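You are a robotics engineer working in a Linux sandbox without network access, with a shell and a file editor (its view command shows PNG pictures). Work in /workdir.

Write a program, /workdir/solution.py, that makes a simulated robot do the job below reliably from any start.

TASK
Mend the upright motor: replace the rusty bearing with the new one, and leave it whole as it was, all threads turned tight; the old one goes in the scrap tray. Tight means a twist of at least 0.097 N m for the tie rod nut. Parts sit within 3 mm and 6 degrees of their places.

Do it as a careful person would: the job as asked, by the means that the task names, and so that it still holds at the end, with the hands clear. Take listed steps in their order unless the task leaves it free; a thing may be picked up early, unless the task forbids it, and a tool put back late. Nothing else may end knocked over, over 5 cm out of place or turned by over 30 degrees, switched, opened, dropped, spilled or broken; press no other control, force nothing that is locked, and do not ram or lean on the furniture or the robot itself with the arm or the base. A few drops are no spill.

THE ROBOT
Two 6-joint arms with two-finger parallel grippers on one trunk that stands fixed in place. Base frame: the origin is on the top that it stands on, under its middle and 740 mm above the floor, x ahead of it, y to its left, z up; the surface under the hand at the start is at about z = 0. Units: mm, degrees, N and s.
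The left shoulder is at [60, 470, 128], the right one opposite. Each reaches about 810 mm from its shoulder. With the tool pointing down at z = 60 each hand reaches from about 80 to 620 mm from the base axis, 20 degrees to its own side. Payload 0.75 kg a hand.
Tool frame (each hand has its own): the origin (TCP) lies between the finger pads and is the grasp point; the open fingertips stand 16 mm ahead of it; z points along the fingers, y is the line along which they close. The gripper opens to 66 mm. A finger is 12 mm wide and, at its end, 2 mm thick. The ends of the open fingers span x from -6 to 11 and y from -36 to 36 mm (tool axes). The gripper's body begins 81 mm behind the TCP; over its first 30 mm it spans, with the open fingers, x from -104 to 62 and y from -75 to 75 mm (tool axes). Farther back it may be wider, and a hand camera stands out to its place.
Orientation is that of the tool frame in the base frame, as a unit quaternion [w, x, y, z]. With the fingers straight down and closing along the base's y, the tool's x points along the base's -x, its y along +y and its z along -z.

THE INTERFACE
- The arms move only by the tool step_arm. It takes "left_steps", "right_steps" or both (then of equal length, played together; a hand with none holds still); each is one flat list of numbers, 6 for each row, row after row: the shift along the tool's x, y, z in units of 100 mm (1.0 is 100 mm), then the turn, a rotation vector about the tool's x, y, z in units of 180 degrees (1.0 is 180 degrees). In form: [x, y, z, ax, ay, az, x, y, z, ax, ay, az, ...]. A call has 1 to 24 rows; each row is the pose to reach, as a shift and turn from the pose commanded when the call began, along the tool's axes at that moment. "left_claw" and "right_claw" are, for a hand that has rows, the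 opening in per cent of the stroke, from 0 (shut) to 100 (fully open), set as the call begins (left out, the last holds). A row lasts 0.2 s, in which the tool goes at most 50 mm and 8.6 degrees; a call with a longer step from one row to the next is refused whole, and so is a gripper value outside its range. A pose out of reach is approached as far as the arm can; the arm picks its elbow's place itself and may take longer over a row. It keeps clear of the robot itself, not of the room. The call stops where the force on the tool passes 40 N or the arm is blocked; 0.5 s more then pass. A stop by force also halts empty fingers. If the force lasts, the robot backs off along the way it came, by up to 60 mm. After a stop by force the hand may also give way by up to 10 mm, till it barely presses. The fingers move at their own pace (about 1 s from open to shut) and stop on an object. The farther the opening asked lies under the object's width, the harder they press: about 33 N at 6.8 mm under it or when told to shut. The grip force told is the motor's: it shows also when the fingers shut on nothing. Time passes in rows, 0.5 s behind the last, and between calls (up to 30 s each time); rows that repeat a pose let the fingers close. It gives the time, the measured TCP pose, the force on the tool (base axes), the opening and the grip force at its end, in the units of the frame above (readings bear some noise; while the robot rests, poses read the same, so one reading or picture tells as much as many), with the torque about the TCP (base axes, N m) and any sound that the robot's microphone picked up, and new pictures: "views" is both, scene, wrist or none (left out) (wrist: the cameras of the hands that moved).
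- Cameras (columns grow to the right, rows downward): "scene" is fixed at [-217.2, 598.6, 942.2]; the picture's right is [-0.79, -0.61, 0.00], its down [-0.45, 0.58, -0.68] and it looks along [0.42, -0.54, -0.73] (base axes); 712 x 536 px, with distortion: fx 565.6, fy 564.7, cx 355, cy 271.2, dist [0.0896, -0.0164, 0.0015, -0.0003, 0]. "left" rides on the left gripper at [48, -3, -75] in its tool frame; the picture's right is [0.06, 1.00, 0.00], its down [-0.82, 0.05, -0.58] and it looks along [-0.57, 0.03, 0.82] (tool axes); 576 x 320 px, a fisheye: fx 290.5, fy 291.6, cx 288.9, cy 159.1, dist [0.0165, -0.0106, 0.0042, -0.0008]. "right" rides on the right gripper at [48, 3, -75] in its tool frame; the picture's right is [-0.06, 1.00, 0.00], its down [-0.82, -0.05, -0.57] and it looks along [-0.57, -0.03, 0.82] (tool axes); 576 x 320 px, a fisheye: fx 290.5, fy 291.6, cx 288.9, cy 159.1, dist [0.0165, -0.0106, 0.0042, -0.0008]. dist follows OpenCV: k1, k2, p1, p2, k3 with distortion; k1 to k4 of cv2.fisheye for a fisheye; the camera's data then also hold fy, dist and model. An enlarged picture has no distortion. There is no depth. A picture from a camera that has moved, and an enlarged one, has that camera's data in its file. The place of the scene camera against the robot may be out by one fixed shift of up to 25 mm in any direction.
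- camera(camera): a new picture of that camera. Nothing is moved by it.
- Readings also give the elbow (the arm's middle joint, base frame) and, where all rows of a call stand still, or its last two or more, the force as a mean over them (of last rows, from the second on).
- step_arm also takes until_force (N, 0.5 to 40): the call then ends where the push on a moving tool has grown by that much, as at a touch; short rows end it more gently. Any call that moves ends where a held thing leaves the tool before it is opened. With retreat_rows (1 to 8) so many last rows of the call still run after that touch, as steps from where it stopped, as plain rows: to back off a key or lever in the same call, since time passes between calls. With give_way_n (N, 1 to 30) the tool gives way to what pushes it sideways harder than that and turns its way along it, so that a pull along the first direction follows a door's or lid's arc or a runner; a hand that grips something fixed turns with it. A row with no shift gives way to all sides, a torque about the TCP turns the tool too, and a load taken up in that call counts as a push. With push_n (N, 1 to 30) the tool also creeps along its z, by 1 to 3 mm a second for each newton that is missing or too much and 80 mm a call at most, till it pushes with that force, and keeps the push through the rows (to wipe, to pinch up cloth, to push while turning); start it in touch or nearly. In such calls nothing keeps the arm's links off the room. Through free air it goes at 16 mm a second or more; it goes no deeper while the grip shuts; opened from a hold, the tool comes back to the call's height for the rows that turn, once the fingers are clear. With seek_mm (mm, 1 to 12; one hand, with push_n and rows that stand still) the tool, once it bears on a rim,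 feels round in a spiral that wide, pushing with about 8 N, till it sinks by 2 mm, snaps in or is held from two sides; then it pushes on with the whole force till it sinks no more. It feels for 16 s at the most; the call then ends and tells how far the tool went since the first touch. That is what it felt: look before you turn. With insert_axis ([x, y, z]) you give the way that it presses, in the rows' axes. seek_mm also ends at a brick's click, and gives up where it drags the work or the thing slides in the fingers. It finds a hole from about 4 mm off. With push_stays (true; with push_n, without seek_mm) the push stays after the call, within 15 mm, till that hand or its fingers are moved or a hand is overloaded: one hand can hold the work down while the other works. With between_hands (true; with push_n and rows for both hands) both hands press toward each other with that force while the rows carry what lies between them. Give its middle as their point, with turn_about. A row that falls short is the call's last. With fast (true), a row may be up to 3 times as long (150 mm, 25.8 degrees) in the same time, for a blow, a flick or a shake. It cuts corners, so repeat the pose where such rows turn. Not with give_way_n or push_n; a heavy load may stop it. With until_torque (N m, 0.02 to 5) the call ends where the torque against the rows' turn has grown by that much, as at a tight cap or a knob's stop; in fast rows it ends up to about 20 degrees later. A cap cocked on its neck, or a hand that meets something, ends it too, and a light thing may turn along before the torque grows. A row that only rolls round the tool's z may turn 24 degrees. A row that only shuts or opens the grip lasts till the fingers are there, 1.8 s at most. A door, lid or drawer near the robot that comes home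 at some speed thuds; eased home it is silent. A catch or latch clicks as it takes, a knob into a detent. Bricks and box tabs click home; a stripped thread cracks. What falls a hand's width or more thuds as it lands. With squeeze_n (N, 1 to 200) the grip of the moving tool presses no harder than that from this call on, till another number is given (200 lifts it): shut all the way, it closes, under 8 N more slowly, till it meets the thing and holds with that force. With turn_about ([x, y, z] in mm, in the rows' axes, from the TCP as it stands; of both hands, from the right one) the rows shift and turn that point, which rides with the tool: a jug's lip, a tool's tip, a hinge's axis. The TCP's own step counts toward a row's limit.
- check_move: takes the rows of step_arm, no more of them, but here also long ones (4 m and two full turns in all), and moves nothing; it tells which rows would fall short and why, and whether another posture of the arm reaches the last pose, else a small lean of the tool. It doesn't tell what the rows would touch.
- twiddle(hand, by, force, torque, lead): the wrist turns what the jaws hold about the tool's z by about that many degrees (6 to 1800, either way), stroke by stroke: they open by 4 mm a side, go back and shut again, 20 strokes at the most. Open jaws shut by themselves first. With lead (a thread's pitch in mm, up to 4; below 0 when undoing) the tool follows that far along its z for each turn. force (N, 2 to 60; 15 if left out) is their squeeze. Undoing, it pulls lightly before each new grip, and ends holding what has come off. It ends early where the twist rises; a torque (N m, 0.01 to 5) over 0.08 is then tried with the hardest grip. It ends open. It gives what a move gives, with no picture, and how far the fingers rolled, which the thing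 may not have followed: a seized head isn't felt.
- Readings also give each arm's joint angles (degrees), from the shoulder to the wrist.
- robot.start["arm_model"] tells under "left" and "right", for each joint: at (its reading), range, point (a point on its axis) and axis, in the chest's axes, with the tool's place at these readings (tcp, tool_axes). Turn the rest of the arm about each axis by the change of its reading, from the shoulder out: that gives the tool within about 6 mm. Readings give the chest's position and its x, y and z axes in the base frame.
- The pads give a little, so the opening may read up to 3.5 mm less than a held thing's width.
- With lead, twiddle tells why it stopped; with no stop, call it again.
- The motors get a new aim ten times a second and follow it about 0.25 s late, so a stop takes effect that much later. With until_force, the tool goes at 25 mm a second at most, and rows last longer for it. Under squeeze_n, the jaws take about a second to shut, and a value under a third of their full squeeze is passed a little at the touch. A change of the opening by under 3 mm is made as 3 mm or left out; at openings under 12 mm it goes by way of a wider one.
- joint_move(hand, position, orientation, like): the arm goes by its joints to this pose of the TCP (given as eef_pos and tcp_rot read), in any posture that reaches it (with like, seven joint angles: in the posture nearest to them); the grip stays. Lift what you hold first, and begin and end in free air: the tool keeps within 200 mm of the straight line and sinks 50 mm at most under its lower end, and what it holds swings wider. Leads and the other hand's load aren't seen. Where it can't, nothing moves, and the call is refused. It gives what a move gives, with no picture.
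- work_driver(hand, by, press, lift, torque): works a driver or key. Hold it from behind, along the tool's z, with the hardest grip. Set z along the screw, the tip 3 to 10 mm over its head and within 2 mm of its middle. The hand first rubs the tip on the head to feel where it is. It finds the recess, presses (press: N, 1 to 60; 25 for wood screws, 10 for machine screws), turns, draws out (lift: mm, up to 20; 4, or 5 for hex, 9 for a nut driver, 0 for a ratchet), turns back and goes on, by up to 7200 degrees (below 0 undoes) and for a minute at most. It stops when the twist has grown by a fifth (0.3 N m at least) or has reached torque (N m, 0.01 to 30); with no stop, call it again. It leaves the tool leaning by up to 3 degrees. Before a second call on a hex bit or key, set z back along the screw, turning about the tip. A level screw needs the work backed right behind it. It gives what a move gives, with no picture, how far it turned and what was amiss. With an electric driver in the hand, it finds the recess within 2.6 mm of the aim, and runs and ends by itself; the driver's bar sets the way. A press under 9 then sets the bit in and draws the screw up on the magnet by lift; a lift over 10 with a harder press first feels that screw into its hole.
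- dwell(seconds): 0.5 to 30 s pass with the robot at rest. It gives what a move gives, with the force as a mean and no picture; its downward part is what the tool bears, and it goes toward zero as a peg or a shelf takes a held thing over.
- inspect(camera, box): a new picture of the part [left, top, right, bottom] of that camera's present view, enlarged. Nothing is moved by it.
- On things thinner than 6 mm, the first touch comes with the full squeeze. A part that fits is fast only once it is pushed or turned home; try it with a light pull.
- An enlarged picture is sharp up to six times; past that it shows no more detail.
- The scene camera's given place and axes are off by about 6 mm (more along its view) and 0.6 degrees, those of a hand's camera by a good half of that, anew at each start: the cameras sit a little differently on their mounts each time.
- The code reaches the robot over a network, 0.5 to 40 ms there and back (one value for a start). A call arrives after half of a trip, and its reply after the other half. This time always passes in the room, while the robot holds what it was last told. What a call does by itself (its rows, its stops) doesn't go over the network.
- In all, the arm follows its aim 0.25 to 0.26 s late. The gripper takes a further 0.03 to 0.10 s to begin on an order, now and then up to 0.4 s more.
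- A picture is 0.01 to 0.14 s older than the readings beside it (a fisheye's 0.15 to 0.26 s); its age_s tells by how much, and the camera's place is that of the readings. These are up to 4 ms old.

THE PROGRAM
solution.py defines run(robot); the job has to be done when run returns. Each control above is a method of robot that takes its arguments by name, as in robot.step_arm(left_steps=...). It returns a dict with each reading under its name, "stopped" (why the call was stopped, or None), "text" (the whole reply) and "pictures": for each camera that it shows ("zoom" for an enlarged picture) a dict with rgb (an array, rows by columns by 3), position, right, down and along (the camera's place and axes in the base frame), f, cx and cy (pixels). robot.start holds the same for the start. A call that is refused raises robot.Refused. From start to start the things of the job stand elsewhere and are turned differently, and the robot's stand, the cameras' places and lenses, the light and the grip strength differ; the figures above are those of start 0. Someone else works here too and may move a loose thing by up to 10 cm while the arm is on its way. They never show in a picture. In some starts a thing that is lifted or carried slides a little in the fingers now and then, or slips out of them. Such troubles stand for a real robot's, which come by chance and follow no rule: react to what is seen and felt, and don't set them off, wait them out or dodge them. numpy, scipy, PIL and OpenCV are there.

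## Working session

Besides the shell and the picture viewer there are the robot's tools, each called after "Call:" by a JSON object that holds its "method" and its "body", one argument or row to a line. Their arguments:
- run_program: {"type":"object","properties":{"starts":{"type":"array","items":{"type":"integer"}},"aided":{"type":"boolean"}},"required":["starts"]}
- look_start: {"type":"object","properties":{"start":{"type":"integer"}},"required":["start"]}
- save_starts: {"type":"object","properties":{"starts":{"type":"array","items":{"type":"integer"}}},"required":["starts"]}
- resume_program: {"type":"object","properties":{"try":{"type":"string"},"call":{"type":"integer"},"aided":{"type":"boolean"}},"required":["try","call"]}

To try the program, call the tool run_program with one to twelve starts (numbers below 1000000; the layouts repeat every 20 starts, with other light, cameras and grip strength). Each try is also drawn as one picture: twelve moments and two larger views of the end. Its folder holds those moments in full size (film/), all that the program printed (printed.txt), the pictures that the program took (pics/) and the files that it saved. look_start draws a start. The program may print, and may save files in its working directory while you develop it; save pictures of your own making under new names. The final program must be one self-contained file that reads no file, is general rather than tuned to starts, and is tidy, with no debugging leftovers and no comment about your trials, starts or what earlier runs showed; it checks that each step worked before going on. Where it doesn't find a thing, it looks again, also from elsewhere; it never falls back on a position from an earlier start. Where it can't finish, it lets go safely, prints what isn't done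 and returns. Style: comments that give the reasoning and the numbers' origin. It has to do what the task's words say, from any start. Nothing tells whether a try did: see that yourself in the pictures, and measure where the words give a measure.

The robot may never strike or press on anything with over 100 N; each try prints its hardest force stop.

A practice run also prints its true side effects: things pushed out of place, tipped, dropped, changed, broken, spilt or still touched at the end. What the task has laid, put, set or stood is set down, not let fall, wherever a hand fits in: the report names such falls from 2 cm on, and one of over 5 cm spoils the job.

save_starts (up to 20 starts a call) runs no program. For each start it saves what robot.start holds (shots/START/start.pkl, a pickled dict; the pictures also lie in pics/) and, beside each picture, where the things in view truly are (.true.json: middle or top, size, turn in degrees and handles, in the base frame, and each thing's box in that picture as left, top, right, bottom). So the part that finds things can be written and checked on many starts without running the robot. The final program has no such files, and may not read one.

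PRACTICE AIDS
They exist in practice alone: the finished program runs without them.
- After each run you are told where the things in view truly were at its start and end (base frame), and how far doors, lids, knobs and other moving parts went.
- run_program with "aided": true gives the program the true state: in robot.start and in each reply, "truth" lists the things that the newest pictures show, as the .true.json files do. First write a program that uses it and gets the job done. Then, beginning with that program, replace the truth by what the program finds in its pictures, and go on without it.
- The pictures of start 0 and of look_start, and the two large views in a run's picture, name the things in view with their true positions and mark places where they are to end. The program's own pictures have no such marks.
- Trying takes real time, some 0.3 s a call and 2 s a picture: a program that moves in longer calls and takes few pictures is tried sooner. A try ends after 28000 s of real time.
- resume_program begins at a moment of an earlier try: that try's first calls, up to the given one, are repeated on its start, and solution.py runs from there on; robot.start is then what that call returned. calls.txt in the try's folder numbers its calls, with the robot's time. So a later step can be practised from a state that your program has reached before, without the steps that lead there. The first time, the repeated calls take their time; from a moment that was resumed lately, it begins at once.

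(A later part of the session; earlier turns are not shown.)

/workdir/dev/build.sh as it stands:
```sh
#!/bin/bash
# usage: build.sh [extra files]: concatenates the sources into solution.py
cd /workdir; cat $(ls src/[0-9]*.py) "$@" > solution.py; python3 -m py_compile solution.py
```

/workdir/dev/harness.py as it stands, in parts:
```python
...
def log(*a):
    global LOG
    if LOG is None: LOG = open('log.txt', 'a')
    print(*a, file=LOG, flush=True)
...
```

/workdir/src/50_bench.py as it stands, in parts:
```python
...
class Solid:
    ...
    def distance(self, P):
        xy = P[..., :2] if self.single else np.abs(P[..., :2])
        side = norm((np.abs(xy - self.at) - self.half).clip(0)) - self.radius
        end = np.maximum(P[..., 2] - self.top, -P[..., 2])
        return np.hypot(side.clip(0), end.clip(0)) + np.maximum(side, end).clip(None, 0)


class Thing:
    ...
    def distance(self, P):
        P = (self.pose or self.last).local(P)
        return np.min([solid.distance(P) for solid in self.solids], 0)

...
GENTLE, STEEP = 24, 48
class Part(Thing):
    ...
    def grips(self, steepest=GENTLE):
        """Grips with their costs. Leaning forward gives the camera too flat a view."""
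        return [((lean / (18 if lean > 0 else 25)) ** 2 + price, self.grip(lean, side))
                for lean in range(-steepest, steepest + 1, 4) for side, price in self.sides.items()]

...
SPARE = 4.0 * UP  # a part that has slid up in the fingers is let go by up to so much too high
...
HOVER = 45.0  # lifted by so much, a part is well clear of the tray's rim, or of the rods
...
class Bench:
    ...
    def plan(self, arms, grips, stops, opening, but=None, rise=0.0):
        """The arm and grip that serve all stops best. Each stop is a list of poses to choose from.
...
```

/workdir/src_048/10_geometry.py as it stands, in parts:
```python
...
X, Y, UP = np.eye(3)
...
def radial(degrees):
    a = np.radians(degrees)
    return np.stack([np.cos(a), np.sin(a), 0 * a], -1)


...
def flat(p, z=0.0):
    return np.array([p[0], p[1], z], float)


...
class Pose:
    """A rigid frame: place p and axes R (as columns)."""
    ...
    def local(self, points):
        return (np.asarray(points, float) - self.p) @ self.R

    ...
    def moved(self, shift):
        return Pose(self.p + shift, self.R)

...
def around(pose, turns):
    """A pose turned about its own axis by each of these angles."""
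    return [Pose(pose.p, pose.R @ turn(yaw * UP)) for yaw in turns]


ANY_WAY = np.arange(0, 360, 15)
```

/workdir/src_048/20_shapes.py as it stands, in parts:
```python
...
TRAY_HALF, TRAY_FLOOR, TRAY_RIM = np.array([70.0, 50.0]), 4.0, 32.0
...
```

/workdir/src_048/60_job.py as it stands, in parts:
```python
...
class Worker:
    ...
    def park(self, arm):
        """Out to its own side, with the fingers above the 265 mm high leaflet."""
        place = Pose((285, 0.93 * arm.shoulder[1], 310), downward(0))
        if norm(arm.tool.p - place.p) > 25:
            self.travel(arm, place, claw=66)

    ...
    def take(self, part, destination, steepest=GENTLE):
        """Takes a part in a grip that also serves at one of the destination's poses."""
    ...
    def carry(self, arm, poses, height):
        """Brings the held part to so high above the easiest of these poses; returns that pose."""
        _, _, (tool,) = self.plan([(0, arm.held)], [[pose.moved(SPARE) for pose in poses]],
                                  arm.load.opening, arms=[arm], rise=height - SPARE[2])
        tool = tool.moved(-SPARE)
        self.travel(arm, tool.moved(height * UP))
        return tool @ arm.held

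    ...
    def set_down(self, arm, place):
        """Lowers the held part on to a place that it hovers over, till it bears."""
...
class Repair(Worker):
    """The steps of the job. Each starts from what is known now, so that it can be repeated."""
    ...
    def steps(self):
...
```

```bash
cd /workdir; pgrep -fa fuzznut; cat /tmp/fn?.txt | sed -E 's/body.*cpu/cpu/' | cut -c1-200; cmp solution.py <(cat src/[0-9]*.py) && echo clean build
```

```text
1000  4 ok cpu33 | first nut [210. 180.]>[266. 261.] room 125 fir:l4/1.7 fir:l1/1.0 sec:r8/0.7 sec:r5/11.6
1001 18 ok cpu24 | second nut [210. -80.]>[257. -93.] room 10 sec:r4/1.8 sec:r0/0.1
1002 12 ok cpu22 | first nut [230. 360.]>[232. 312.] room 97 fir:l0/0.2 fir:l0/0.0 sec:l4/0.2 sec:l0/0.1
1003  5 ok cpu22 | second nut [230. 360.]>[206. 265.] room 77 sec:l0/0.1 sec:l0/0.1
1004 14 ok cpu22 | first nut [230. 360.]>[180. 402.] room 18 fir:l24/6.1 fir:l0/0.0 sec:l4/0.4 sec:l0/0.0
1005  8 ok cpu31 | second nut [230. -40.]>[295. -31.] room 37 sec:l4/4.5 sec:l0/0.0
1006 10 ok cpu22 | first nut [ 210. -100.]>[ 145. -100.] room 55 fir:l16/0.8 fir:l0/0.0 sec:l0/0.2 sec:l0/0.0
1025 14 ok cpu25 | second nut [210. 320.]>[155. 366.] room 21 sec:l24/4.5 sec:l0/0.0
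1026 12 ok cpu25 | first nut [230. 360.]>[252. 402.] room 84 fir:l0/1.7 fir:l0/0.0 sec:l4/0.2 sec:l0/0.1
1027 12 ok cpu24 | second nut [230. 200.]>[239. 241.] room 99 sec:l4/0.3 sec:l0/0.1
1028 11 ok cpu22 | first nut [210. 320.]>[237. 232.] room 145 fir:l4/0.4 fir:l0/0.0 sec:r4/0.4 sec:r0/0.0
1029 11 ok cpu24 | second nut [ 130. -280.]>[ 163. -319.] room 28 sec:r8/0.4 sec:r0/0.0
1030  7 ok cpu22 | first nut [170. 260.]>[111. 289.] room 69 fir:l4/0.4 fir:l0/0.0 sec:l0/0.0 sec:l0/0.0
1031 17 ok cpu32 | second nut [210. -20.]>[159.   2.] room 7 sec:- sec:- sec:r36/8.1 bare[150 -60] sec:r32/10.1 sec:r16/0.7 sec:l7/22.6
1032  8 ok cpu32 | first nut [210. -40.]>[240. -59.] room 8 fir:l12/8.2 fir:l0/0.0 sec:l0/0.2 sec:l0/0.0
1033 11 ok cpu25 | second nut [ 130. -280.]>[ 123. -244.] room 34 sec:r4/0.3 sec:r0/0.0
1034 12 ok cpu25 | first nut [230. 360.]>[321. 397.] room 152 fir:l16/8.2 fir:l0/0.0 sec:l4/0.2 sec:l0/0.1
1050  6 ok cpu24 | first nut [170. 260.]>[ 82. 266.] room 80 fir:l12/1.0 fir:l0/0.0 sec:l0/0.0 sec:l0/0.0
1051  1 ok cpu31 | second nut [ 130. -240.]>[ 102. -219.] room 31 sec:r16/1.4 sec:r0/0.0
1052 12 ok cpu25 | first nut [210. 320.]>[190. 247.] room 47 fir:l0/0.0 fir:l0/0.0 sec:l0/0.2 sec:l0/0.1
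1053  5 ok cpu23 | second nut [250. -60.]>[ 282. -124.] room 63 sec:r12/3.6 sec:r0/0.2
1054  5 ok cpu32 | first nut [210. -60.]>[156. -31.] room 42 fir:- fir:- fir:r16/0.6 bare[150 -80] fir:r16/0.7 fir:l20/1.2 fir:l0/0.0 sec:l4/0.3 sec:l0/0.0
1055  9 ok cpu29 | second nut [210. 320.]>[242. 328.] room 112 sec:l4/0.6 sec:l0/0.0
1056 13 ok cpu23 | first nut [230. 360.]>[212. 276.] room 63 fir:l0/0.0 fir:l0/0.0 sec:l4/0.2 sec:l0/0.0
1057 16 ok cpu21 | second nut [230. 360.]>[239. 393.] room 75 sec:l4/0.8 sec:l0/0.0
1058 19 ok cpu28 | first nut [210. -60.]>[259. -37.] room 44 fir:l4/1.8 fir:l0/0.0 sec:l0/0.2 sec:l0/0.0
1075 17 ok cpu28 | second nut [210. -20.]>[163. -88.] room 35 sec:l12/0.9 sec:l9/36.4
1076  9 ok cpu27 | first nut [230. 360.]>[241. 303.] room 4 fir:l8/0.6 fir:l0/0.0 sec:l4/0.4 sec:l0/0.0
1077 14 ok cpu34 | second nut [210. 320.]>[251. 243.] room 49 sec:l8/1.6 sec:l0/0.0
1078 17 ok cpu25 | first nut [210. -60.]>[254. -78.] room 45 fir:l8/1.2 fir:l0/0.0 sec:l12/0.3 sec:l6/16.5
1079  2 ok cpu113 | second nut [210. 320.]>[216. 239.] room 45 sec:l12/0.4 sec:l0/0.0
1080 12 ok cpu27 | first nut [230. 360.]>[211. 314.] room 97 fir:l0/0.0 fir:l0/0.0 sec:l4/0.2 sec:l0/0.0
clean build
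```

```bash
cd /workdir; cat > dev/opt.py <<'E'
STOP, TRIES = 99, 3
def inject(robot, job):
    rng = np.random.default_rng(int(abs(robot.start['left_eef_pos'][0] * 10 + robot.start['right_eef_pos'][1] * 1000)))
    b = job.bench; steps = Repair.steps
    def move(nut, kind):
        for _ in range(400):
            if kind == 'shoulder':
                s = np.sign(nut.pose.p[1]); place = flat((60, s * 470)) + rng.uniform(135, 175) * radial(-s * rng.uniform(5, 80))
                if b.distance(place + 5 * UP, nut) < 18 or min(t.distance(place + 5 * UP) for t in b.things if t.pose and t is not nut) < 30: continue
            else:
                place = flat((rng.uniform(60, 290), rng.uniform(-350, 250)))
                if not 13 < min(b.motor.distance(place + 5 * UP), b.tray.distance(place + 5 * UP)) < 19 or b.distance(place + 5 * UP, nut) < 13: continue
                if (np.abs(b.tray.pose.local(place)[:2]) < TRAY_HALF).all() or (place[0] > 230 and place[1] > 100): continue
            poses = around(Pose(place), ANY_WAY)
            if job.plan(nut.grips(STEEP), [around(nut.pose, nut.alike), [p.moved(SPARE) for p in poses], poses], nut.opening, nut, rise=HOVER + 10, needed=False): break
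        else: log('NO FORCED SPOT'); return
        log('FORCED SPOT', kind, place)
        arm = job.take(nut, poses, STEEP); job.set_down(arm, job.carry(arm, poses, 30)); job.park(arm)
    def g(self):
        s = steps(self); far = None
        def both():
            nuts = sorted(b.nuts, key=lambda n: -abs(n.pose.p[1])); move(nuts[0], 'shoulder'); move(nuts[1], 'tight')
        return s[:6] + [('move the nuts', both)] + s[10:]
    Repair.steps = g
E
dev/build.sh dev/harness.py dev/trace.py dev/opt.py dev/main.py
```

```text
(no output)
```

Call:
{"method": "run_program", "body": {
  "starts": [0,1,4,11,13,17],
  "aided": true
}}

```text
start 0: the program ran to its end; ended at 1440 s after 1019 calls; force stops 0; side effects: none; picture: runs/051_start0/film.png
truly, at the start (base frame, mm): ribbed end shield middle [200.0, 100.0, 139.0], turned -90.0 degrees; new bearing middle [27.0, -95.0, 6.0], turned -101.0 degrees; tie rod nut middle [200.0, 168.0, 142.0], turned -90.0 degrees; tie rod nut middle [200.0, 32.0, 142.0], turned -90.0 degrees; scrap tray top [213.0, -157.0, 4.0], turned -52.0 degrees; scrap tray middle [213.0, -157.0, 16.0], turned -52.0 degrees; leaflet middle [567.0, 304.0, 133.0], turned -88.0 degrees
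truly, at the end (base frame, mm): ribbed end shield middle [200.0, 100.0, 139.0], turned -90.0 degrees; new bearing middle [27.0, -95.0, 6.0], turned -101.0 degrees; tie rod nut middle [200.0, 168.0, 141.0], turned 87.0 degrees; tie rod nut middle [200.0, 32.0, 141.0], turned -41.0 degrees; scrap tray top [213.0, -158.0, 4.0], turned -52.0 degrees; leaflet middle [567.0, 304.0, 133.0], turned -88.0 degrees; scrap tray middle [213.0, -158.0, 16.0], turned -52.0 degrees
screw the first nut tight - the first nut can't be got hold of
screw the first nut tight - the left arm was stopped: short of its aim
done 1019

start 1: the program ran to its end; ended at 948 s after 694 calls; force stops 0; side effects: none; picture: runs/051_start1/film.png
truly, at the start (base frame, mm): ribbed end shield middle [200.0, -100.0, 139.0], turned -90.0 degrees; new bearing middle [52.0, -149.0, 6.0], turned -102.0 degrees; tie rod nut middle [200.0, -32.0, 142.0], turned -90.0 degrees; tie rod nut middle [200.0, -168.0, 142.0], turned -90.0 degrees; scrap tray top [222.0, -324.0, 4.0], turned -5.0 degrees; scrap tray middle [222.0, -324.0, 16.0], turned -5.0 degrees; leaflet middle [460.0, 180.0, 133.0], turned -104.0 degrees
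truly, at the end (base frame, mm): ribbed end shield middle [200.0, -100.0, 139.0], turned -90.0 degrees; new bearing middle [52.0, -149.0, 6.0], turned -102.0 degrees; tie rod nut middle [200.0, -32.0, 141.0], turned 101.0 degrees; tie rod nut middle [200.0, -168.0, 141.0], turned -15.0 degrees; scrap tray top [222.0, -324.0, 4.0], turned -5.0 degrees; scrap tray middle [222.0, -324.0, 16.0], turned -5.0 degrees; leaflet middle [460.0, 180.0, 133.0], turned -104.0 degrees
done 694

start 4: the program ran to its end; ended at 930 s after 685 calls; force stops 0; side effects: none; picture: runs/051_start4/film.png
truly, at the start (base frame, mm): ribbed end shield middle [150.0, 50.0, 139.0], turned -90.0 degrees; new bearing middle [3.0, -141.0, 6.0], turned -80.0 degrees; tie rod nut middle [150.0, 118.0, 142.0], turned -90.0 degrees; tie rod nut middle [150.0, -18.0, 142.0], turned -90.0 degrees; scrap tray top [200.0, -250.0, 4.0], turned -90.0 degrees; scrap tray middle [200.0, -250.0, 16.0], turned -90.0 degrees; leaflet middle [411.0, 279.0, 133.0], turned -103.0 degrees
truly, at the end (base frame, mm): ribbed end shield middle [150.0, 50.0, 139.0], turned -90.0 degrees; new bearing middle [3.0, -141.0, 6.0], turned -80.0 degrees; tie rod nut middle [150.0, 118.0, 141.0], turned -93.0 degrees; tie rod nut middle [150.0, -18.0, 141.0], turned -14.0 degrees; scrap tray top [200.0, -250.0, 4.0], turned -90.0 degrees; leaflet middle [411.0, 279.0, 133.0], turned -103.0 degrees; scrap tray middle [200.0, -250.0, 16.0], turned -90.0 degrees
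done 685

start 11: the program ran to its end; ended at 861 s after 659 calls; force stops 0; side effects: none; picture: runs/051_start11/film.png
truly, at the start (base frame, mm): ribbed end shield middle [200.0, 0.0, 139.0], turned -90.0 degrees; new bearing middle [33.0, -255.0, 6.0], turned 133.0 degrees; tie rod nut middle [200.0, 68.0, 142.0], turned -90.0 degrees; tie rod nut middle [200.0, -68.0, 142.0], turned -90.0 degrees; scrap tray top [208.0, -206.0, 4.0], turned 103.0 degrees; scrap tray middle [208.0, -206.0, 16.0], turned 103.0 degrees; leaflet middle [485.0, 229.0, 133.0], turned -85.0 degrees
truly, at the end (base frame, mm): ribbed end shield middle [200.0, 0.0, 139.0], turned -90.0 degrees; new bearing middle [109.0, -280.0, 6.0], turned 128.0 degrees; tie rod nut middle [200.0, 68.0, 141.0], turned 104.0 degrees; tie rod nut middle [200.0, -68.0, 141.0], turned -79.0 degrees; scrap tray top [208.0, -206.0, 4.0], turned 103.0 degrees; leaflet middle [485.0, 229.0, 133.0], turned -85.0 degrees; scrap tray middle [208.0, -206.0, 16.0], turned 103.0 degrees
done 659

start 13: the program ran to its end; ended at 986 s after 724 calls; force stops 0; side effects: none; picture: runs/051_start13/film.png
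truly, at the start (base frame, mm): ribbed end shield middle [200.0, 50.0, 139.0], turned -90.0 degrees; new bearing middle [181.0, -298.0, 6.0], turned 75.0 degrees; tie rod nut middle [200.0, 118.0, 142.0], turned -90.0 degrees; tie rod nut middle [200.0, -18.0, 142.0], turned -90.0 degrees; scrap tray top [226.0, -150.0, 4.0], turned 116.0 degrees; scrap tray middle [226.0, -150.0, 16.0], turned 116.0 degrees; leaflet middle [531.0, 356.0, 133.0], turned -103.0 degrees
truly, at the end (base frame, mm): ribbed end shield middle [200.0, 50.0, 139.0], turned -90.0 degrees; new bearing middle [181.0, -298.0, 6.0], turned 75.0 degrees; tie rod nut middle [200.0, 118.0, 141.0], turned 100.0 degrees; tie rod nut middle [200.0, -18.0, 141.0], turned 102.0 degrees; scrap tray top [226.0, -150.0, 4.0], turned 116.0 degrees; leaflet middle [531.0, 356.0, 133.0], turned -103.0 degrees; scrap tray middle [226.0, -150.0, 16.0], turned 116.0 degrees
done 724

start 17: the program ran to its end; ended at 1397 s after 967 calls; force stops 0; side effects: none; picture: runs/051_start17/film.png
truly, at the start (base frame, mm): ribbed end shield middle [150.0, 100.0, 139.0], turned -90.0 degrees; new bearing middle [112.0, -71.0, 6.0], turned 71.0 degrees; tie rod nut middle [150.0, 168.0, 142.0], turned -90.0 degrees; tie rod nut middle [150.0, 32.0, 142.0], turned -90.0 degrees; scrap tray top [200.0, -200.0, 4.0], turned -90.0 degrees; scrap tray middle [200.0, -200.0, 16.0], turned -90.0 degrees; leaflet middle [447.0, 373.0, 133.0], turned -85.0 degrees
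truly, at the end (base frame, mm): ribbed end shield middle [150.0, 100.0, 139.0], turned -90.0 degrees; new bearing middle [112.0, -71.0, 6.0], turned 71.0 degrees; tie rod nut middle [150.0, 168.0, 141.0], turned -34.0 degrees; tie rod nut middle [150.0, 32.0, 141.0], turned 32.0 degrees; scrap tray top [200.0, -200.0, 4.0], turned -90.0 degrees; leaflet middle [447.0, 373.0, 133.0], turned -85.0 degrees; scrap tray middle [200.0, -200.0, 16.0], turned -90.0 degrees
screw the first nut tight - the first nut can't be got hold of
done 967
```

```bash
cd /workdir; dev/build.sh; for s in 0 1 4 11 13 17; do echo "=== $s"; grep -nE "FORCED|TROUBLE" runs/051_start$s/log.txt | head; done; sed -n '/STEP 7/,/STEP 8/p' runs/051_start0/log.txt | grep -vE "candidates|match_found|TRUE (rib|new|scr|leaf)" | head -90 | cut -c1-260
```

```text
=== 0
246:FORCED SPOT shoulder [ 174.16 -394.24    0.  ]
267:FORCED SPOT tight [ 118.3  -117.19    0.  ]
442:TROUBLE the first nut can't be got hold of
561:TROUBLE the left arm was stopped: short of its aim
=== 1
218:FORCED SPOT shoulder [ 106.05 -336.33    0.  ]
238:FORCED SPOT tight [114.42  -1.77   0.  ]
=== 4
226:FORCED SPOT shoulder [204.31 381.45   0.  ]
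247:FORCED SPOT tight [ 272.36 -254.23    0.  ]
=== 11
220:FORCED SPOT shoulder [159.62 364.27   0.  ]
241:FORCED SPOT tight [ 257.96 -283.31    0.  ]
=== 13
224:FORCED SPOT shoulder [222.45 448.94   0.  ]
244:FORCED SPOT tight [194.81 150.09   0.  ]
=== 17
218:FORCED SPOT shoulder [ 141.19 -354.89    0.  ]
239:FORCED SPOT tight [198.83   0.17   0.  ]
427:TROUBLE the first nut can't be got hold of
==== STEP 7 screw the first nut tight #352 wall 770 02:47:22
> find(first nut)  #352
> take(first nut, [<[199.2 166.6 143.5] y-0.0 t0.0>..6])  #352
 > find(first nut)  #352
 > put_aside(first nut)  #352
  > free_spot(first nut, [ 117.1 -117.2    0.3], [[7.64, right, <[-1.7  0.  19.8] y-139.4 t12.0>]])  #352
    travel(right, <[ 133.8 -290.7   78.4] y-75.0 t5.0>) -> None q[ 70.2 -21.2 141.8  -1.8  62.  -28.1] lag[-0.09  0.04 -0.16  0.02 -0.05 -0.26] F[2. 1. 3.] w65.6 tip[ 134.1 -293.1   62.1] (2c 0.1s)
   bare(right, [ 110. -220.    0.], 25.50) -> True v082 (4c 0.2s)
  < free_spot -> [<[ 110. -220.    0.] y0.0 t0.0>..24]  (4c 3.6s)
  > grasp(first nut, right, <[ 119.2 -118.7   19.9] y144.8 t12.0>)  #356
   travel(right, <[ 126.8 -124.1   64. ] y144.8 t12.0>) -> None q[ 71.9   4.4 118.2  16.   52.8 104.1] lag[ 0.31 -0.22  0.03 -0.06 -0.23 -0.39] F[1. 1. 2.] w25.6 tip[ 125.5 -121.9   50. ] (1c 0.1s)
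   check(right, first nut) -> True <[ 117.  -117.3    0.1] y165.3 t0.0> fit(0.50/58 <[ 117.  -117.3    0.1] y165.3 t0.3> d[-0.1 -0.1 -0.1 -0.2  0.2  0.4]) v083 (2c 0.2s)
   settle(<[ 119.1 -118.8   19.8] y145.3 t12.0>) -> True gap[ 0.36  0.14 -0.55 -0.34 -0.03 -0.21] (0c 0.0s)
   > lift(right, first nut)  #361
    shift([ 0.  0. 25.]) -> None q[ 74.    8.4 119.9  16.2  48.7 103.6] lag[ 0.21 -1.47 -0.81  0.03  0.19  0.35] F[ 1. -0. -6.] w13.4 tip[ 113.9 -122.6   18.7] foot<[ 115.  -122.1   14.7] y165.5 t1.7> (1c 0.0s)
    check_hold(right) -> None v084 0.39 held [-1.63 -0.04 19.76] [-17.3  -2.6 164. ] d[-0.5 -0.9  0.3 -0.  -0.4 -4.1] q[ 74.    8.4 119.8  16.2  48.7 103.6] lag[ 0.19 -1.45 -0.77  0.05  0.16  0.38] F[0] w13.4 tip[ 113.9 -122.4   19. ] foot<[ 114.6 -123.    15.
  < grasp -> True  (8c 0.3s)
  > carry(right, [<[ 110. -220.    0.] y0.0 t0.0>..24], 30)  #364
   travel(right, <[ 111.8 -218.2   49.7] y-135.1 t12.1>) -> None q[ 73.9  -1.1 129.3   8.2  60.7  30.1] lag[-0.38 -0.09 -0.41  0.04  0.53 -0.61] F[0. 0. 3.] w13.4 tip[ 107.6 -220.2   32.6] foot<[ 108.2 -219.6   28.5] y-119.8 t0.3> (2c 0.1s)
  < carry -> <[ 110. -220.    0.] y-120.0 t0.0>  (2c 0.1s)
  > set_down(right, <[ 110. -220.    0.] y-120.0 t0.0>)  #366
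   check_hold(right) -> None v085 0.49 held [-1.36 -0.04 19.12] [-17.8  -2.8 164.1] d[-0.2 -0.5 -0.3  0.1 -0.3 -0.1] q[ 73.9  -1.1 129.4   8.2  60.5  30.1] lag[-0.39 -0.15 -0.57  0.04  0.74 -0.6 ] F[0] w13.4 tip[ 107.5 -220.6   31.6] foot<[ 108.  -220.1   28.2
   shift([-0.  -0.  -8.9]) -> None q[ 73.1   3.5 130.7   9.   55.2  28. ] lag[-0.35  0.18  0.29  0.01 -0.52 -0.22] F[-1. -3. 16.] w13.4 tip[ 110.1 -218.7    3.8] foot<[ 110.5 -218.2    0.5] y-119.7 t0.2> (1c 0.0s)
   > release(right)  #370
 > find(first nut)  #373
 > put_aside(first nut)  #373
  > free_spot(first nut, [ 110.8 -218.9    0. ], [[0.18, right, <[-1.1  0.  19.6] y180.0 t8.0>]])  #373
    travel(right, <[ 133.8 -290.7   78.4] y-75.0 t5.0>) -> None q[ 70.1 -20.9 141.4  -1.6  62.1 -28.2] lag[-0.52 -1.2   0.19 -0.11 -0.07 -0.79] F[-0.  4.  1.] w65.9 tip[ 134.2 -291.2   62.6] (2c 0.0s)
   bare(right, [ 110. -220.    0.], 25.50) -> False v086 (4c 0.1s)
    travel(right, <[ 134.7 -319.8   90.2] y-90.0 t15.0>) -> None q[ 69.2 -20.7 139.8  -3.9  73.4 -14. ] lag[-0.12  0.38  0.   -0.03 -0.33  0.14] F[0. 1. 3.] w65.9 tip[ 134.6 -325.3   75.8] (2c 0.0s)
   bare(right, [ 130. -260.    0.], 25.50) -> True v087 (4c 0.1s)
  < free_spot -> [<[ 130. -260.    0.] y0.0 t0.0>..24]  (8c 4.3s)
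  > grasp(first nut, right, <[ 112.5 -218.9   19.5] y-179.6 t8.0>)  #381
   travel(right, <[ 118.7 -218.9   64.1] y-179.6 t8.0>) -> None q[ 70.4  -8.  133.2  10.9  56.2  69.9] lag[ 0.    0.12 -0.37 -0.23  0.03 -0.24] F[-0.  1.  3.] w25.9 tip[ 115.4 -220.2   47.1] (2c 0.1s)
   check(right, first nut) -> True <[ 110.9 -218.7    0.2] y-136.5 t0.0> fit(0.50/65 <[ 110.9 -218.7    0.2] y-136.5 t0.4> d[  0.    0.2   0.2  -0.3  -0.1 -16.9]) v088 (2c 0.2s)
  < grasp -> False  (4c 0.3s)
 > find(first nut)  #385
 > put_aside(first nut)  #385
  > free_spot(first nut, [ 110.9 -218.7    0.2], [[0.21, right, <[-1.1  0.  19.6] y180.0 t8.0>]])  #385
    travel(right, <[ 134.7 -319.8   90.2] y-90.0 t15.0>) -> None q[ 69.4 -20.4 139.9  -4.1  73.  -14.1] lag[-0.19  0.36 -0.37 -0.03  0.    0.53] F[0. 1. 3.] w65.9 tip[ 134.9 -324.9   74.3] (2c 0.1s)
   bare(right, [ 130. -260.    0.], 25.50) -> True v089 (4c 0.1s)
  < free_spot -> [<[ 130. -260.    0.] y0.0 t0.0>..24]  (4c 4.3s)
  > grasp(first nut, right, <[ 112.5 -219.2   19.7] y163.5 t8.0>)  #389
   travel(right, <[ 118.5 -220.9   64.3] y163.5 t8.0>) -> None q[ 69.8  -9.8 134.8  11.3  54.1  85.7] lag[ 0.23  0.17 -0.34  0.09  0.1   0.05] F[-0.  1.  3.] w25.9 tip[ 117.9 -220.7   48.1] (2c 0.1s)
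   check(right, first nut) -> True <[ 110.7 -218.7    0. ] y-137.1 t0.0> fit(0.44/57 <[ 110.7 -218.7   -0.1] y-77.1 t0.5> d[-0.1  0.1 -0.2  0.2 -0.3 19.4]) v090 (2c 0.2s)
   settle(<[ 112.3 -219.2   19.5] y162.9 t8.0>) -> True gap[-0.67 -0.59  0.49  0.09 -0.11  0.04] (0c 0.0s)
   > lift(right, first nut)  #395
    shift([ 0.  0. 25.]) -> None q[ 71.7  -5.9 137.4  11.9  49.   86.7] lag[ 0.2  -1.08 -1.04 -0.12  0.42  0.42] F[ 2. -0. -5.] w12.2 tip[ 107.9 -224.    20.3] foot<[ 108.5 -224.2   17.3] y-136.8 t1.2> (1c 0.0s)
    check_hold(right) -> None v091 0.44 held [-1.3  -0.03 18.8 ] [ -9.   -5.2 119.3] d[ 0.2  0.1  0.3 -0.4 -0.4  0.5] q[ 71.8  -6.  137.4  11.9  49.   86.8] lag[ 0.18 -1.04 -1.03 -0.11  0.45  0.35] F[0] w12.2 tip[ 107.9 -223.8   20.5] foot<[ 108.7 -224.1   17.
  < grasp -> True  (9c 0.4s)
  > carry(right, [<[ 130. -260.    0.] y0.0 t0.0>..24], 30)  #398
   travel(right, <[ 130.4 -258.5   48.8] y-105.5 t8.6>) -> None q[ 71.7  -7.8 136.5   1.   58.6   2.7] lag[ 0.12 -0.98 -0.01 -0.21  0.05 -0.45] F[ 0.  5. -1.] w12.2 tip[ 129.6 -260.2   32.6] foot<[ 129.9 -259.4   29.6] y-45.4 t0.3> (2c 0.0s)
  < carry -> <[ 130. -260.    0.] y-45.0 t0.0>  (2c 0.1s)
  > set_down(right, <[ 130. -260.    0.] y-45.0 t0.0>)  #400
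   check_hold(right) -> None v092 0.53 held [-1.2   0.01 18.53] [ -9.3  -5.3 119.3] d[-0.  -0.8  0.4  0.3 -0.2  0.1] q[ 71.7  -7.9 136.7   0.9  58.5   2.7] lag[ 0.1  -0.8  -0.17 -0.1   0.07 -0.41] F[0] w12.2 tip[ 129.7 -260.9   32.7] foot<[ 129.9 -260.2   30. 
   shift([-0.  -0.  -9.2]) -> None q[ 71.8  -3.4 139.3   1.   51.2   2.3] lag[-0.37  0.58 -0.08  0.05 -0.6  -0.28] F[-2. -2. 19.] w12.2 tip[ 129.1 -261.     2.5] foot<[ 129.3 -260.2   -0.1] y-44.8 t0.2> (1c 0.0s)
   > release(right)  #404
 > find(first nut)  #407
 > put_aside(first nut)  #407
  > free_spot(first nut, [ 129.4 -260.4    0.1], [[0.00, right, <[ 0.  0. 19.] y180.0 t0.0>]])  #407
    travel(right, <[ 134.7 -319.8   90.2] y-90.0 t15.0>) -> None q[ 69.3 -20.8 139.8  -3.7  73.1 -13.5] lag[-0.46 -0.47 -0.02 -0.33  0.02 -0.53] F[0. 6. 0.] w65.9 tip[ 134.  -324.1   75.8] (2c 0.0s)
   bare(right, [ 130. -260.    0.], 25.50) -> False v093 (4c 0.1s)
    travel(right, <[ 224.1 -325.8   90.2] y-30.0 t15.0>) -> None q[ 54.5 -21.5 141.1 -15.9  58.8 -82.2] lag[-0.12  0.05 -0.13 -0.13 -0.15  0.24] F[0. 0. 3.] w65.9 tip[ 227.5 -329.    72.9] (2c 0.1s)
   bare(right, [ 170. -300.    0.], 25.50) -> True v094 (4c 0.2s)
  < free_spot -> [<[ 170. -300.    0.] y0.0 t0.0>..24]  (8c 3.0s)
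  > grasp(first nut, right, <[ 129.4 -260.4   19.1] y-104.8 t0.0>)  #415
   travel(right, <[ 129.4 -260.4   64.1] y-104.8 t0.0>) -> None q[ 71.1 -17.2 141.6   1.6  54.    0.6] lag[ 0.07  0.64 -0.61 -0.08 -0.15  0.26] F[0. 1. 2.] w25.9 tip[ 129.1 -263.5   47.4] (2c 0.1s)
   check(right, first nut) -> True <[ 129.8 -260.     0. ] y-45.8 t0.0> fit(0.52/61 <[ 129.8 -260.    -0.6] y-45.8 t0.6> d[ 0.3  0.3 -0.6  0.6 -0.2 -1. ]) v095 (2c 0.2s)
   settle(<[ 129.8 -260.    19. ] y-105.8 t0.0>) -> True gap[-0.12 -0.59 -0.89 -0.27  0.17  0.14] (1c 0.0s)
   > lift(right, first nut)  #422
    shift([ 0.  0. 25.]) -> None q[ 71.2 -13.9 143.7   1.5  49.1   2.2] lag[-0.34 -0.67 -1.1  -0.09  0.3   0.02] F[-0.  1. -5.] w12.2 tip[ 128.3 -264.9   25.8] foot<[ 128.2 -265.6   22. ] y-46.0 t0.8> (1c 0.0s)
    check_hold(right) -> None v096 0.66 held [ 0.84 -0.04 20.3 ] [ -0.4  -0.4 119.7] d[ 0.2  0.3 -0.   0.6 -0.4  0.1] q[ 71.2 -13.9 143.6   1.5  49.2   2.2] lag[-0.3  -0.7  -0.95 -0.06  0.19  0.03] F[0] w12.2 tip[ 128.7 -264.4   26.3] foot<[ 128.5 -265.3   22.
  < grasp -> True  (10c 0.3s)
  > carry(right, [<[ 170. -300.    0.] y0.0 t0.0>..24], 30)  #425
   travel(right, <[ 170.5 -299.1   50.3] y-120.3 t0.5>) -> None q[ 56.5 -18.  145.3   1.8  51.4   1.4] lag[-0.37 -0.64 -0.26 -0.01  0.35 -0.13] F[ 1.  5. -1.] w12.2 tip[ 170.5 -298.9   34.9] foot<[ 170.1 -299.6   30.6] y-59.9 t0.2> (2c 0.0s)
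  < carry -> <[ 170. -300.    0.] y-60.0 t0.0>  (2c 0.1s)
  > set_down(right, <[ 170. -300.    0.] y-60.0 t0.0>)  #427
   check_hold(right) -> None v097 0.66 held [ 0.81 -0.06 20.37] [ -0.4  -0.4 119.6] d[ 0.  -0.2 -0.1 -0.  -0.   0.1] q[ 56.5 -18.1 145.3   1.8  51.4   1.3] lag[-0.33 -0.62 -0.28 -0.02  0.34 -0.06] F[0] w12.2 tip[ 170.5 -299.1   34.9] foot<[ 170.1 -299.8   30.5
   shift([-0.  -0.  -6.8]) -> None q[ 56.5 -12.2 147.9   1.7  43.6   1.6] lag[ 0.12  0.11  0.02 -0.05 -0.35  0.29] F[ 1. -1. 11.] w12.2 tip[ 170.3 -299.6    3.7] foot<[ 169.9 -300.4   -0.7] y-60.0 t0.5> (1c 0.0s)
   > release(right)  #431
 > find(first nut)  #434
 > put_aside(first nut)  #434
  > free_spot(first nut, [ 169.9 -300.5    0. ], [[0.00, right, <[ 0.  0. 19.] y180.0 t0.0>]])  #434
    travel(right, <[ 224.1 -325.8   90.2] y-30.0 t15.0>) -> None q[ 54.8 -21.9 140.7 -15.2  59.4 -82.8] lag[-0.35  0.14  0.18 -0.54 -0.43  0.89] F[1. 2. 2.] w65.9 tip[ 225.6 -326.7   75.8] (2c 0.1s)
   bare(right, [ 170. -300.    0.], 25.50) -> False v098 (4c 0.2s)
    travel(right, <[ 243.9 -369.4   90.2] y-60.0 t15.0>) -> None q[ 42.2 -19.9 139.7 -15.   63.  -64.8] lag[-0.3  -0.38  0.13 -0.04 -0.11 -0.1 ] F[1. 0. 3.] w65.9 tip[ 246.7 -373.    73.6] (2c 0.1s)
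   bare(right, [ 210. -320.    0.], 25.50) -> True v099 (4c 0.1s)
  < free_spot -> [<[ 210. -320.    0.] y0.0 t0.0>..24]  (8c 3.0s)
  > grasp(first nut, right, <[ 169.9 -300.5   19. ] y-120.1 t0.0>)  #442
   travel(right, <[ 169.9 -300.5   64. ] y-120.1 t0.0>) -> None q[ 56.3 -20.9 144.5   1.4  54.7   1.4] lag[ 0.07  0.29 -0.18  0.14 -0.19  0.09] F[-0.  1.  2.] w25.9 tip[ 170.5 -302.7   48.2] (2c 0.1s)
```

```bash
cd /workdir; sed -n '/STEP 7/,/STEP 8/p' runs/051_start17/log.txt | grep -vE "candidates|match_found|TRUE (rib|new|scr|leaf)" | head -70 | cut -c1-260
```

```text
==== STEP 7 screw the first nut tight #340 wall 690 02:46:23
> find(first nut)  #340
> take(first nut, [<[147.6 168.1 143.5] y0.9 t0.0>..6])  #340
 > find(first nut)  #340
 > put_aside(first nut)  #340
  > free_spot(first nut, [ 142.3 -355.1    0.1], [[1.25, right, <[-4.2  0.  19.8] y180.0 t28.0>]])  #340
    travel(right, <[ 146.9 -273.    76.6] y120.0 t5.0>) -> None q[ 61.2 -21.1 141.7   5.9  58.5 119.7] lag[-0.02  0.25  0.07  0.38 -0.7  -0.26] F[-0.  1.  3.] w66.0 tip[ 146.  -272.8   61.9] (1c 0.1s)
   bare(right, [ 190. -340.    0.], 25.50) -> True v066 (3c 0.2s)
  < free_spot -> [<[ 190. -340.    0.] y0.0 t0.0>..24]  (3c 6.8s)
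  > grasp(first nut, right, <[ 145.1 -350.3   19.5] y-119.9 t28.0>)  #343
   travel(right, <[ 155.6 -332.    59.3] y-119.9 t28.0>) -> None q[ 56.1  -4.9 135.6  -0.2  78.5  -2. ] lag[-0.04  0.25 -0.05 -0.26 -0.3   0.3 ] F[ 1. -1.  3.] w26.0 tip[ 150.9 -337.3   45.5] (2c 0.3s)
   check(right, first nut) -> True <[ 142.4 -355.4    0.7] y-59.9 t0.0> fit(0.54/70 <[ 142.4 -355.4    0.7] y-59.9 t0.3> d[ 0.1 -0.3  0.6 -0.2  0.2  0. ]) v067 (2c 0.3s)
   settle(<[ 145.2 -350.6   20.1] y-119.9 t28.0>) -> True gap[-0.01 -0.05 -0.99  0.16  0.52  0.1 ] (4c 0.0s)
   > lift(right, first nut)  #353
    shift([ 0.  0. 25.]) -> None q[ 56.1  -6.1 141.5  -1.1  74.6  -1.9] lag[ 0.02 -0.93 -0.82  0.03  0.5  -0.03] F[ 0. -0. -5.] w12.1 tip[ 139.5 -360.2   29.7] foot<[ 140.4 -358.5   23.3] y-59.9 t0.5> (1c 0.0s)
    check_hold(right) -> None v068 0.66 held [-4.54  0.05 20.36] [-29.  -16.5 117.5] d[ 0.1  0.2  0.5 -0.3  0.   0.1] q[ 56.1  -6.1 141.4  -1.1  74.6  -1.9] lag[ 0.01 -0.95 -0.76  0.02  0.46 -0.03] F[0] w12.1 tip[ 139.6 -360.    29.8] foot<[ 140.6 -358.3   23.
  < grasp -> True  (13c 0.8s)
  > carry(right, [<[ 190. -340.    0.] y0.0 t0.0>..24], 30)  #356
   travel(right, <[ 191.4 -334.8   50.1] y-104.8 t27.6>) -> None q[ 54.4  -1.6 134.3  -8.8  75.2 -14.7] lag[-0.02  0.16 -0.32 -0.07  0.12  0.22] F[0. 1. 2.] w12.1 tip[ 189.3 -343.7   35.1] foot<[ 189.8 -341.8   29.1] y-44.8 t0.1> (2c 0.1s)
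  < carry -> <[ 190. -340.    0.] y-45.0 t0.0>  (2c 0.2s)
  > set_down(right, <[ 190. -340.    0.] y-45.0 t0.0>)  #358
   check_hold(right) -> None v069 0.69 held [-4.64  0.05 20.39] [-29.3 -16.6 117.6] d[ 0.1  0.1 -0.6  0.3 -0.  -0.1] q[ 54.4  -1.6 134.4  -8.8  75.  -14.7] lag[-0.01  0.1  -0.37 -0.05  0.27  0.22] F[0] w12.1 tip[ 189.4 -343.7   34.6] foot<[ 189.9 -341.7   28.5
   shift([-0.  -0.  -8.8]) -> None q[ 54.6   3.4 135.7  -9.3  69.1 -13.4] lag[ 0.26  0.72 -0.01  0.02 -0.69  0.37] F[-1.  1. 20.] w12.1 tip[ 190.2 -342.4    6.6] foot<[ 190.7 -340.4    0.5] y-44.8 t0.1> (1c 0.0s)
   > release(right)  #362
 > find(first nut)  #365
 > put_aside(first nut)  #365
  > free_spot(first nut, [ 190.5 -340.4    0.4], [[0.11, right, <[-1.1  0.  19.6] y180.0 t8.0>]])  #365
    travel(right, <[ 146.9 -273.    76.6] y120.0 t5.0>) -> None q[ 61.  -20.7 141.9   5.9  58.2 119.9] lag[ 0.29 -0.01  0.01  0.27 -0.17 -0.44] F[1. 0. 3.] w66.0 tip[ 146.6 -273.    59.9] (2c 0.2s)
   bare(right, [ 190. -340.    0.], 25.50) -> False v070 (4c 0.3s)
    travel(right, <[  49.8 -287.6   99.2] y-150.0 t25.0>) -> None q[ 73.  -16.  136.6  18.4  80.   37.8] lag[ 0.47  0.13 -0.13  0.24 -0.15 -0.01] F[0. 1. 2.] w66.0 tip[  44.6 -291.9   84.7] (2c 0.1s)
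   bare(right, [  90. -260.    0.], 25.50) -> True v071 (4c 0.2s)
  < free_spot -> [<[  90. -260.    0.] y0.0 t0.0>..24]  (8c 4.9s)
  > grasp(first nut, right, <[ 190.9 -338.8   20. ] y-104.8 t8.0>)  #373
   travel(right, <[ 192.5 -332.8   64.5] y-104.8 t8.0>) -> None q[ 48.9 -16.9 141.6  -2.6  64.1 -23.2] lag[ 0.05 -0.03 -0.02 -0.37  0.02  0.46] F[1. 0. 2.] w26.0 tip[ 190.8 -333.1   48.2] (2c 0.1s)
   check(right, first nut) -> True <[ 190.9 -340.4    0.6] y-44.7 t0.0> fit(0.51/66 <[ 190.9 -340.4    0.6] y-44.7 t0.1> d[ 0.4  0.   0.2  0.1 -0.1  0.1]) v072 (2c 0.2s)
   settle(<[ 191.4 -338.8   20.1] y-104.7 t8.0>) -> True gap[ 0.6  -0.47 -1.19 -0.04 -0.16  0.08] (0c 0.0s)
   > lift(right, first nut)  #379
    shift([ 0.  0. 25.]) -> None q[ 47.9 -14.7 145.5  -3.5  59.2 -22.8] lag[-0.13 -0.47 -0.95 -0.11  0.12 -0.24] F[-0. -0. -5.] w12.1 tip[ 186.6 -346.3   24.4] foot<[ 186.5 -345.2   20. ] y-45.2 t1.1> (1c 0.0s)
    check_hold(right) -> None v073 0.49 held [-1.88  0.03 20.59] [ -9.2  -5.  119.7] d[ 0.5 -0.  -0.2  0.4 -0.1 -0.2] q[ 47.9 -14.7 145.5  -3.5  59.3 -22.8] lag[-0.13 -0.47 -0.9  -0.11  0.06 -0.24] F[0] w12.1 tip[ 186.7 -346.2   24.6] foot<[ 187.  -345.1   19.
  < grasp -> True  (9c 0.4s)
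  > carry(right, [<[  90. -260.    0.] y0.0 t0.0>..24], 30)  #382
   travel(right, <[  91.2 -259.6   50.6] y-165.0 t8.7>) -> None q[ 73.6 -12.8 141.2   9.5  58.1  55.3] lag[ 0.09  0.06 -0.04  0.21 -0.17 -0.75] F[1. 0. 2.] w12.1 tip[  89.3 -260.9   34.2] foot<[  90.4 -260.6   29.4] y-105.4 t0.3> (2c 0.1s)
  < carry -> <[  90. -260.    0.] y-105.0 t0.0>  (2c 0.1s)
  > set_down(right, <[  90. -260.    0.] y-105.0 t0.0>)  #384
   check_hold(right) -> None v074 0.51 held [-1.84  0.04 20.36] [ -9.   -5.1 119.3] d[ 0.   0.  -0.4 -0.1  0.   0.4] q[ 73.6 -12.7 141.3   9.5  57.9  55.3] lag[ 0.06 -0.02 -0.12  0.23  0.02 -0.76] F[0] w12.1 tip[  89.3 -260.9   33.6] foot<[  90.5 -260.6   29. 
   shift([-0.  -0.  -8.1]) -> None q[ 73.5  -8.  143.8  10.6  50.5  53.3] lag[-0.17  0.55  0.18  0.31 -0.75 -0.39] F[ 0. -3. 18.] w12.1 tip[  89.4 -260.1    4.9] foot<[  90.5 -259.8    0.4] y-104.7 t0.1> (1c 0.0s)
   > release(right)  #388
 > find(first nut)  #391
 > put_aside(first nut)  #391
  > free_spot(first nut, [  90.  -259.5    0.4], [[0.20, right, <[-1.1  0.  19.6] y180.0 t8.0>]])  #391
    travel(right, <[  49.8 -287.6   99.2] y-150.0 t25.0>) -> None q[ 73.4 -15.8 136.7  18.3  79.6  38.7] lag[ 0.03  0.07 -0.11  0.18 -0.01 -0.63] F[ 1. -0.  2.] w66.0 tip[  43.9 -291.4   83.4] (2c 0.1s)
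   bare(right, [  90. -260.    0.], 25.50) -> False v075 (4c 0.1s)
    travel(right, <[ 133.1 -287.    76.6] y-60.0 t5.0>) -> None q[ 71.  -20.2 141.5  -3.5  63.8 -45.6] lag[-0.02  0.03 -0.08  0.04 -0.1   0.18] F[ 1. -1.  3.] w66.0 tip[ 133.9 -288.6   59.9] (2c 0.1s)
   bare(right, [  90. -220.    0.], 25.50) -> True v076 (4c 0.1s)
  < free_spot -> [<[  90. -220.    0.] y0.0 t0.0>..24]  (8c 4.7s)
  > grasp(first nut, right, <[  92.5 -258.8   20.1] y-164.8 t12.0>)  #399
   travel(right, <[ 101.5 -256.4   64.2] y-164.8 t12.0>) -> None q[ 69.2 -12.2 137.9  12.1  63.2  49.6] lag[-0.21  0.1  -0.19  0.2   0.09 -0.75] F[0. 1. 2.] w26.0 tip[  97.4 -257.1   48.2] (2c 0.2s)
   check(right, first nut) -> True <[  90.2 -259.7    0.5] y-105.2 t0.0> fit(0.49/57 <[  90.2 -259.7    0.5] y-105.2 t0.1> d[ 0.1 -0.3  0.1 -0.1  0.  -0.3]) v077 (2c 0.2s)
   settle(<[  92.6 -259.1   20.2] y-165.2 t12.0>) -> False gap[-0.67 -0.88 -1.06 -0.09  0.14  0.3 ] (20c 0.1s)
   > lift(right, first nut)  #425
    shift([ 0.  0. 25.]) -> None q[ 70.7 -10.6 140.6  13.   58.5  50.4] lag[-0.09 -0.8  -0.95 -0.09  0.36  0.41] F[-0.  0. -5.] w12.1 tip[  89.3 -259.1   30.1] foot<[  89.5 -260.5   24.9] y-105.1 t0.1> (1c 0.0s)
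    check_hold(right) -> None v078 0.48 held [-0.57  0.03 20.32] [-12.6  -7.5 119.4] d[-0.5  1.5  1.1  0.1 -0.3 -0.3] q[ 70.7 -10.6 140.5  13.1  58.6  50.4] lag[-0.06 -0.81 -0.9  -0.1   0.31  0.42] F[0] w12.1 tip[  89.4 -258.9   30.3] foot<[  89.1 -258.9   25.
  < grasp -> True  (29c 0.5s)
  > carry(right, [<[  90. -220.    0.] y0.0 t0.0>..24], 30)  #428
   travel(right, <[  93.6 -219.1   50. ] y-165.1 t12.2>) -> None q[ 73.2  -4.4 133.2  13.6  59.7  52.6] lag[ 0.13 -0.01 -1.16  0.05  0.39  0.43] F[-0. -5.  1.] w12.1 tip[  88.5 -221.1   33.3] foot<[  88.1 -221.2   29. ] y-105.2 t0.2> (2c 0.0s)
  < carry -> <[  90. -220.    0.] y-105.0 t0.0>  (2c 0.1s)
  > set_down(right, <[  90. -220.    0.] y-105.0 t0.0>)  #430
   check_hold(right) -> None v079 0.52 held [-0.55  0.05 20.26] [-12.7  -7.4 119.3] d[-0.2  1.   0.1  0.1  0.   0. ] q[ 73.3  -4.3 133.   13.6  59.6  52.7] lag[ 0.05 -0.14 -1.01  0.02  0.41  0.34] F[0] w12.1 tip[  88.2 -220.2   33.3] foot<[  87.9 -220.2   29. 
   shift([-0.  -0.  -8.6]) -> None q[ 72.9  -0.2 135.2  14.6  53.5  50.5] lag[-0.21  0.73 -0.01 -0.02 -0.61 -0.08] F[ 0. -3. 18.] w12.1 tip[  89.9 -220.6    5.3] foot<[  89.5 -220.6    1.1] y-105.2 t0.3> (1c 0.0s)
   > release(right)  #434
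```

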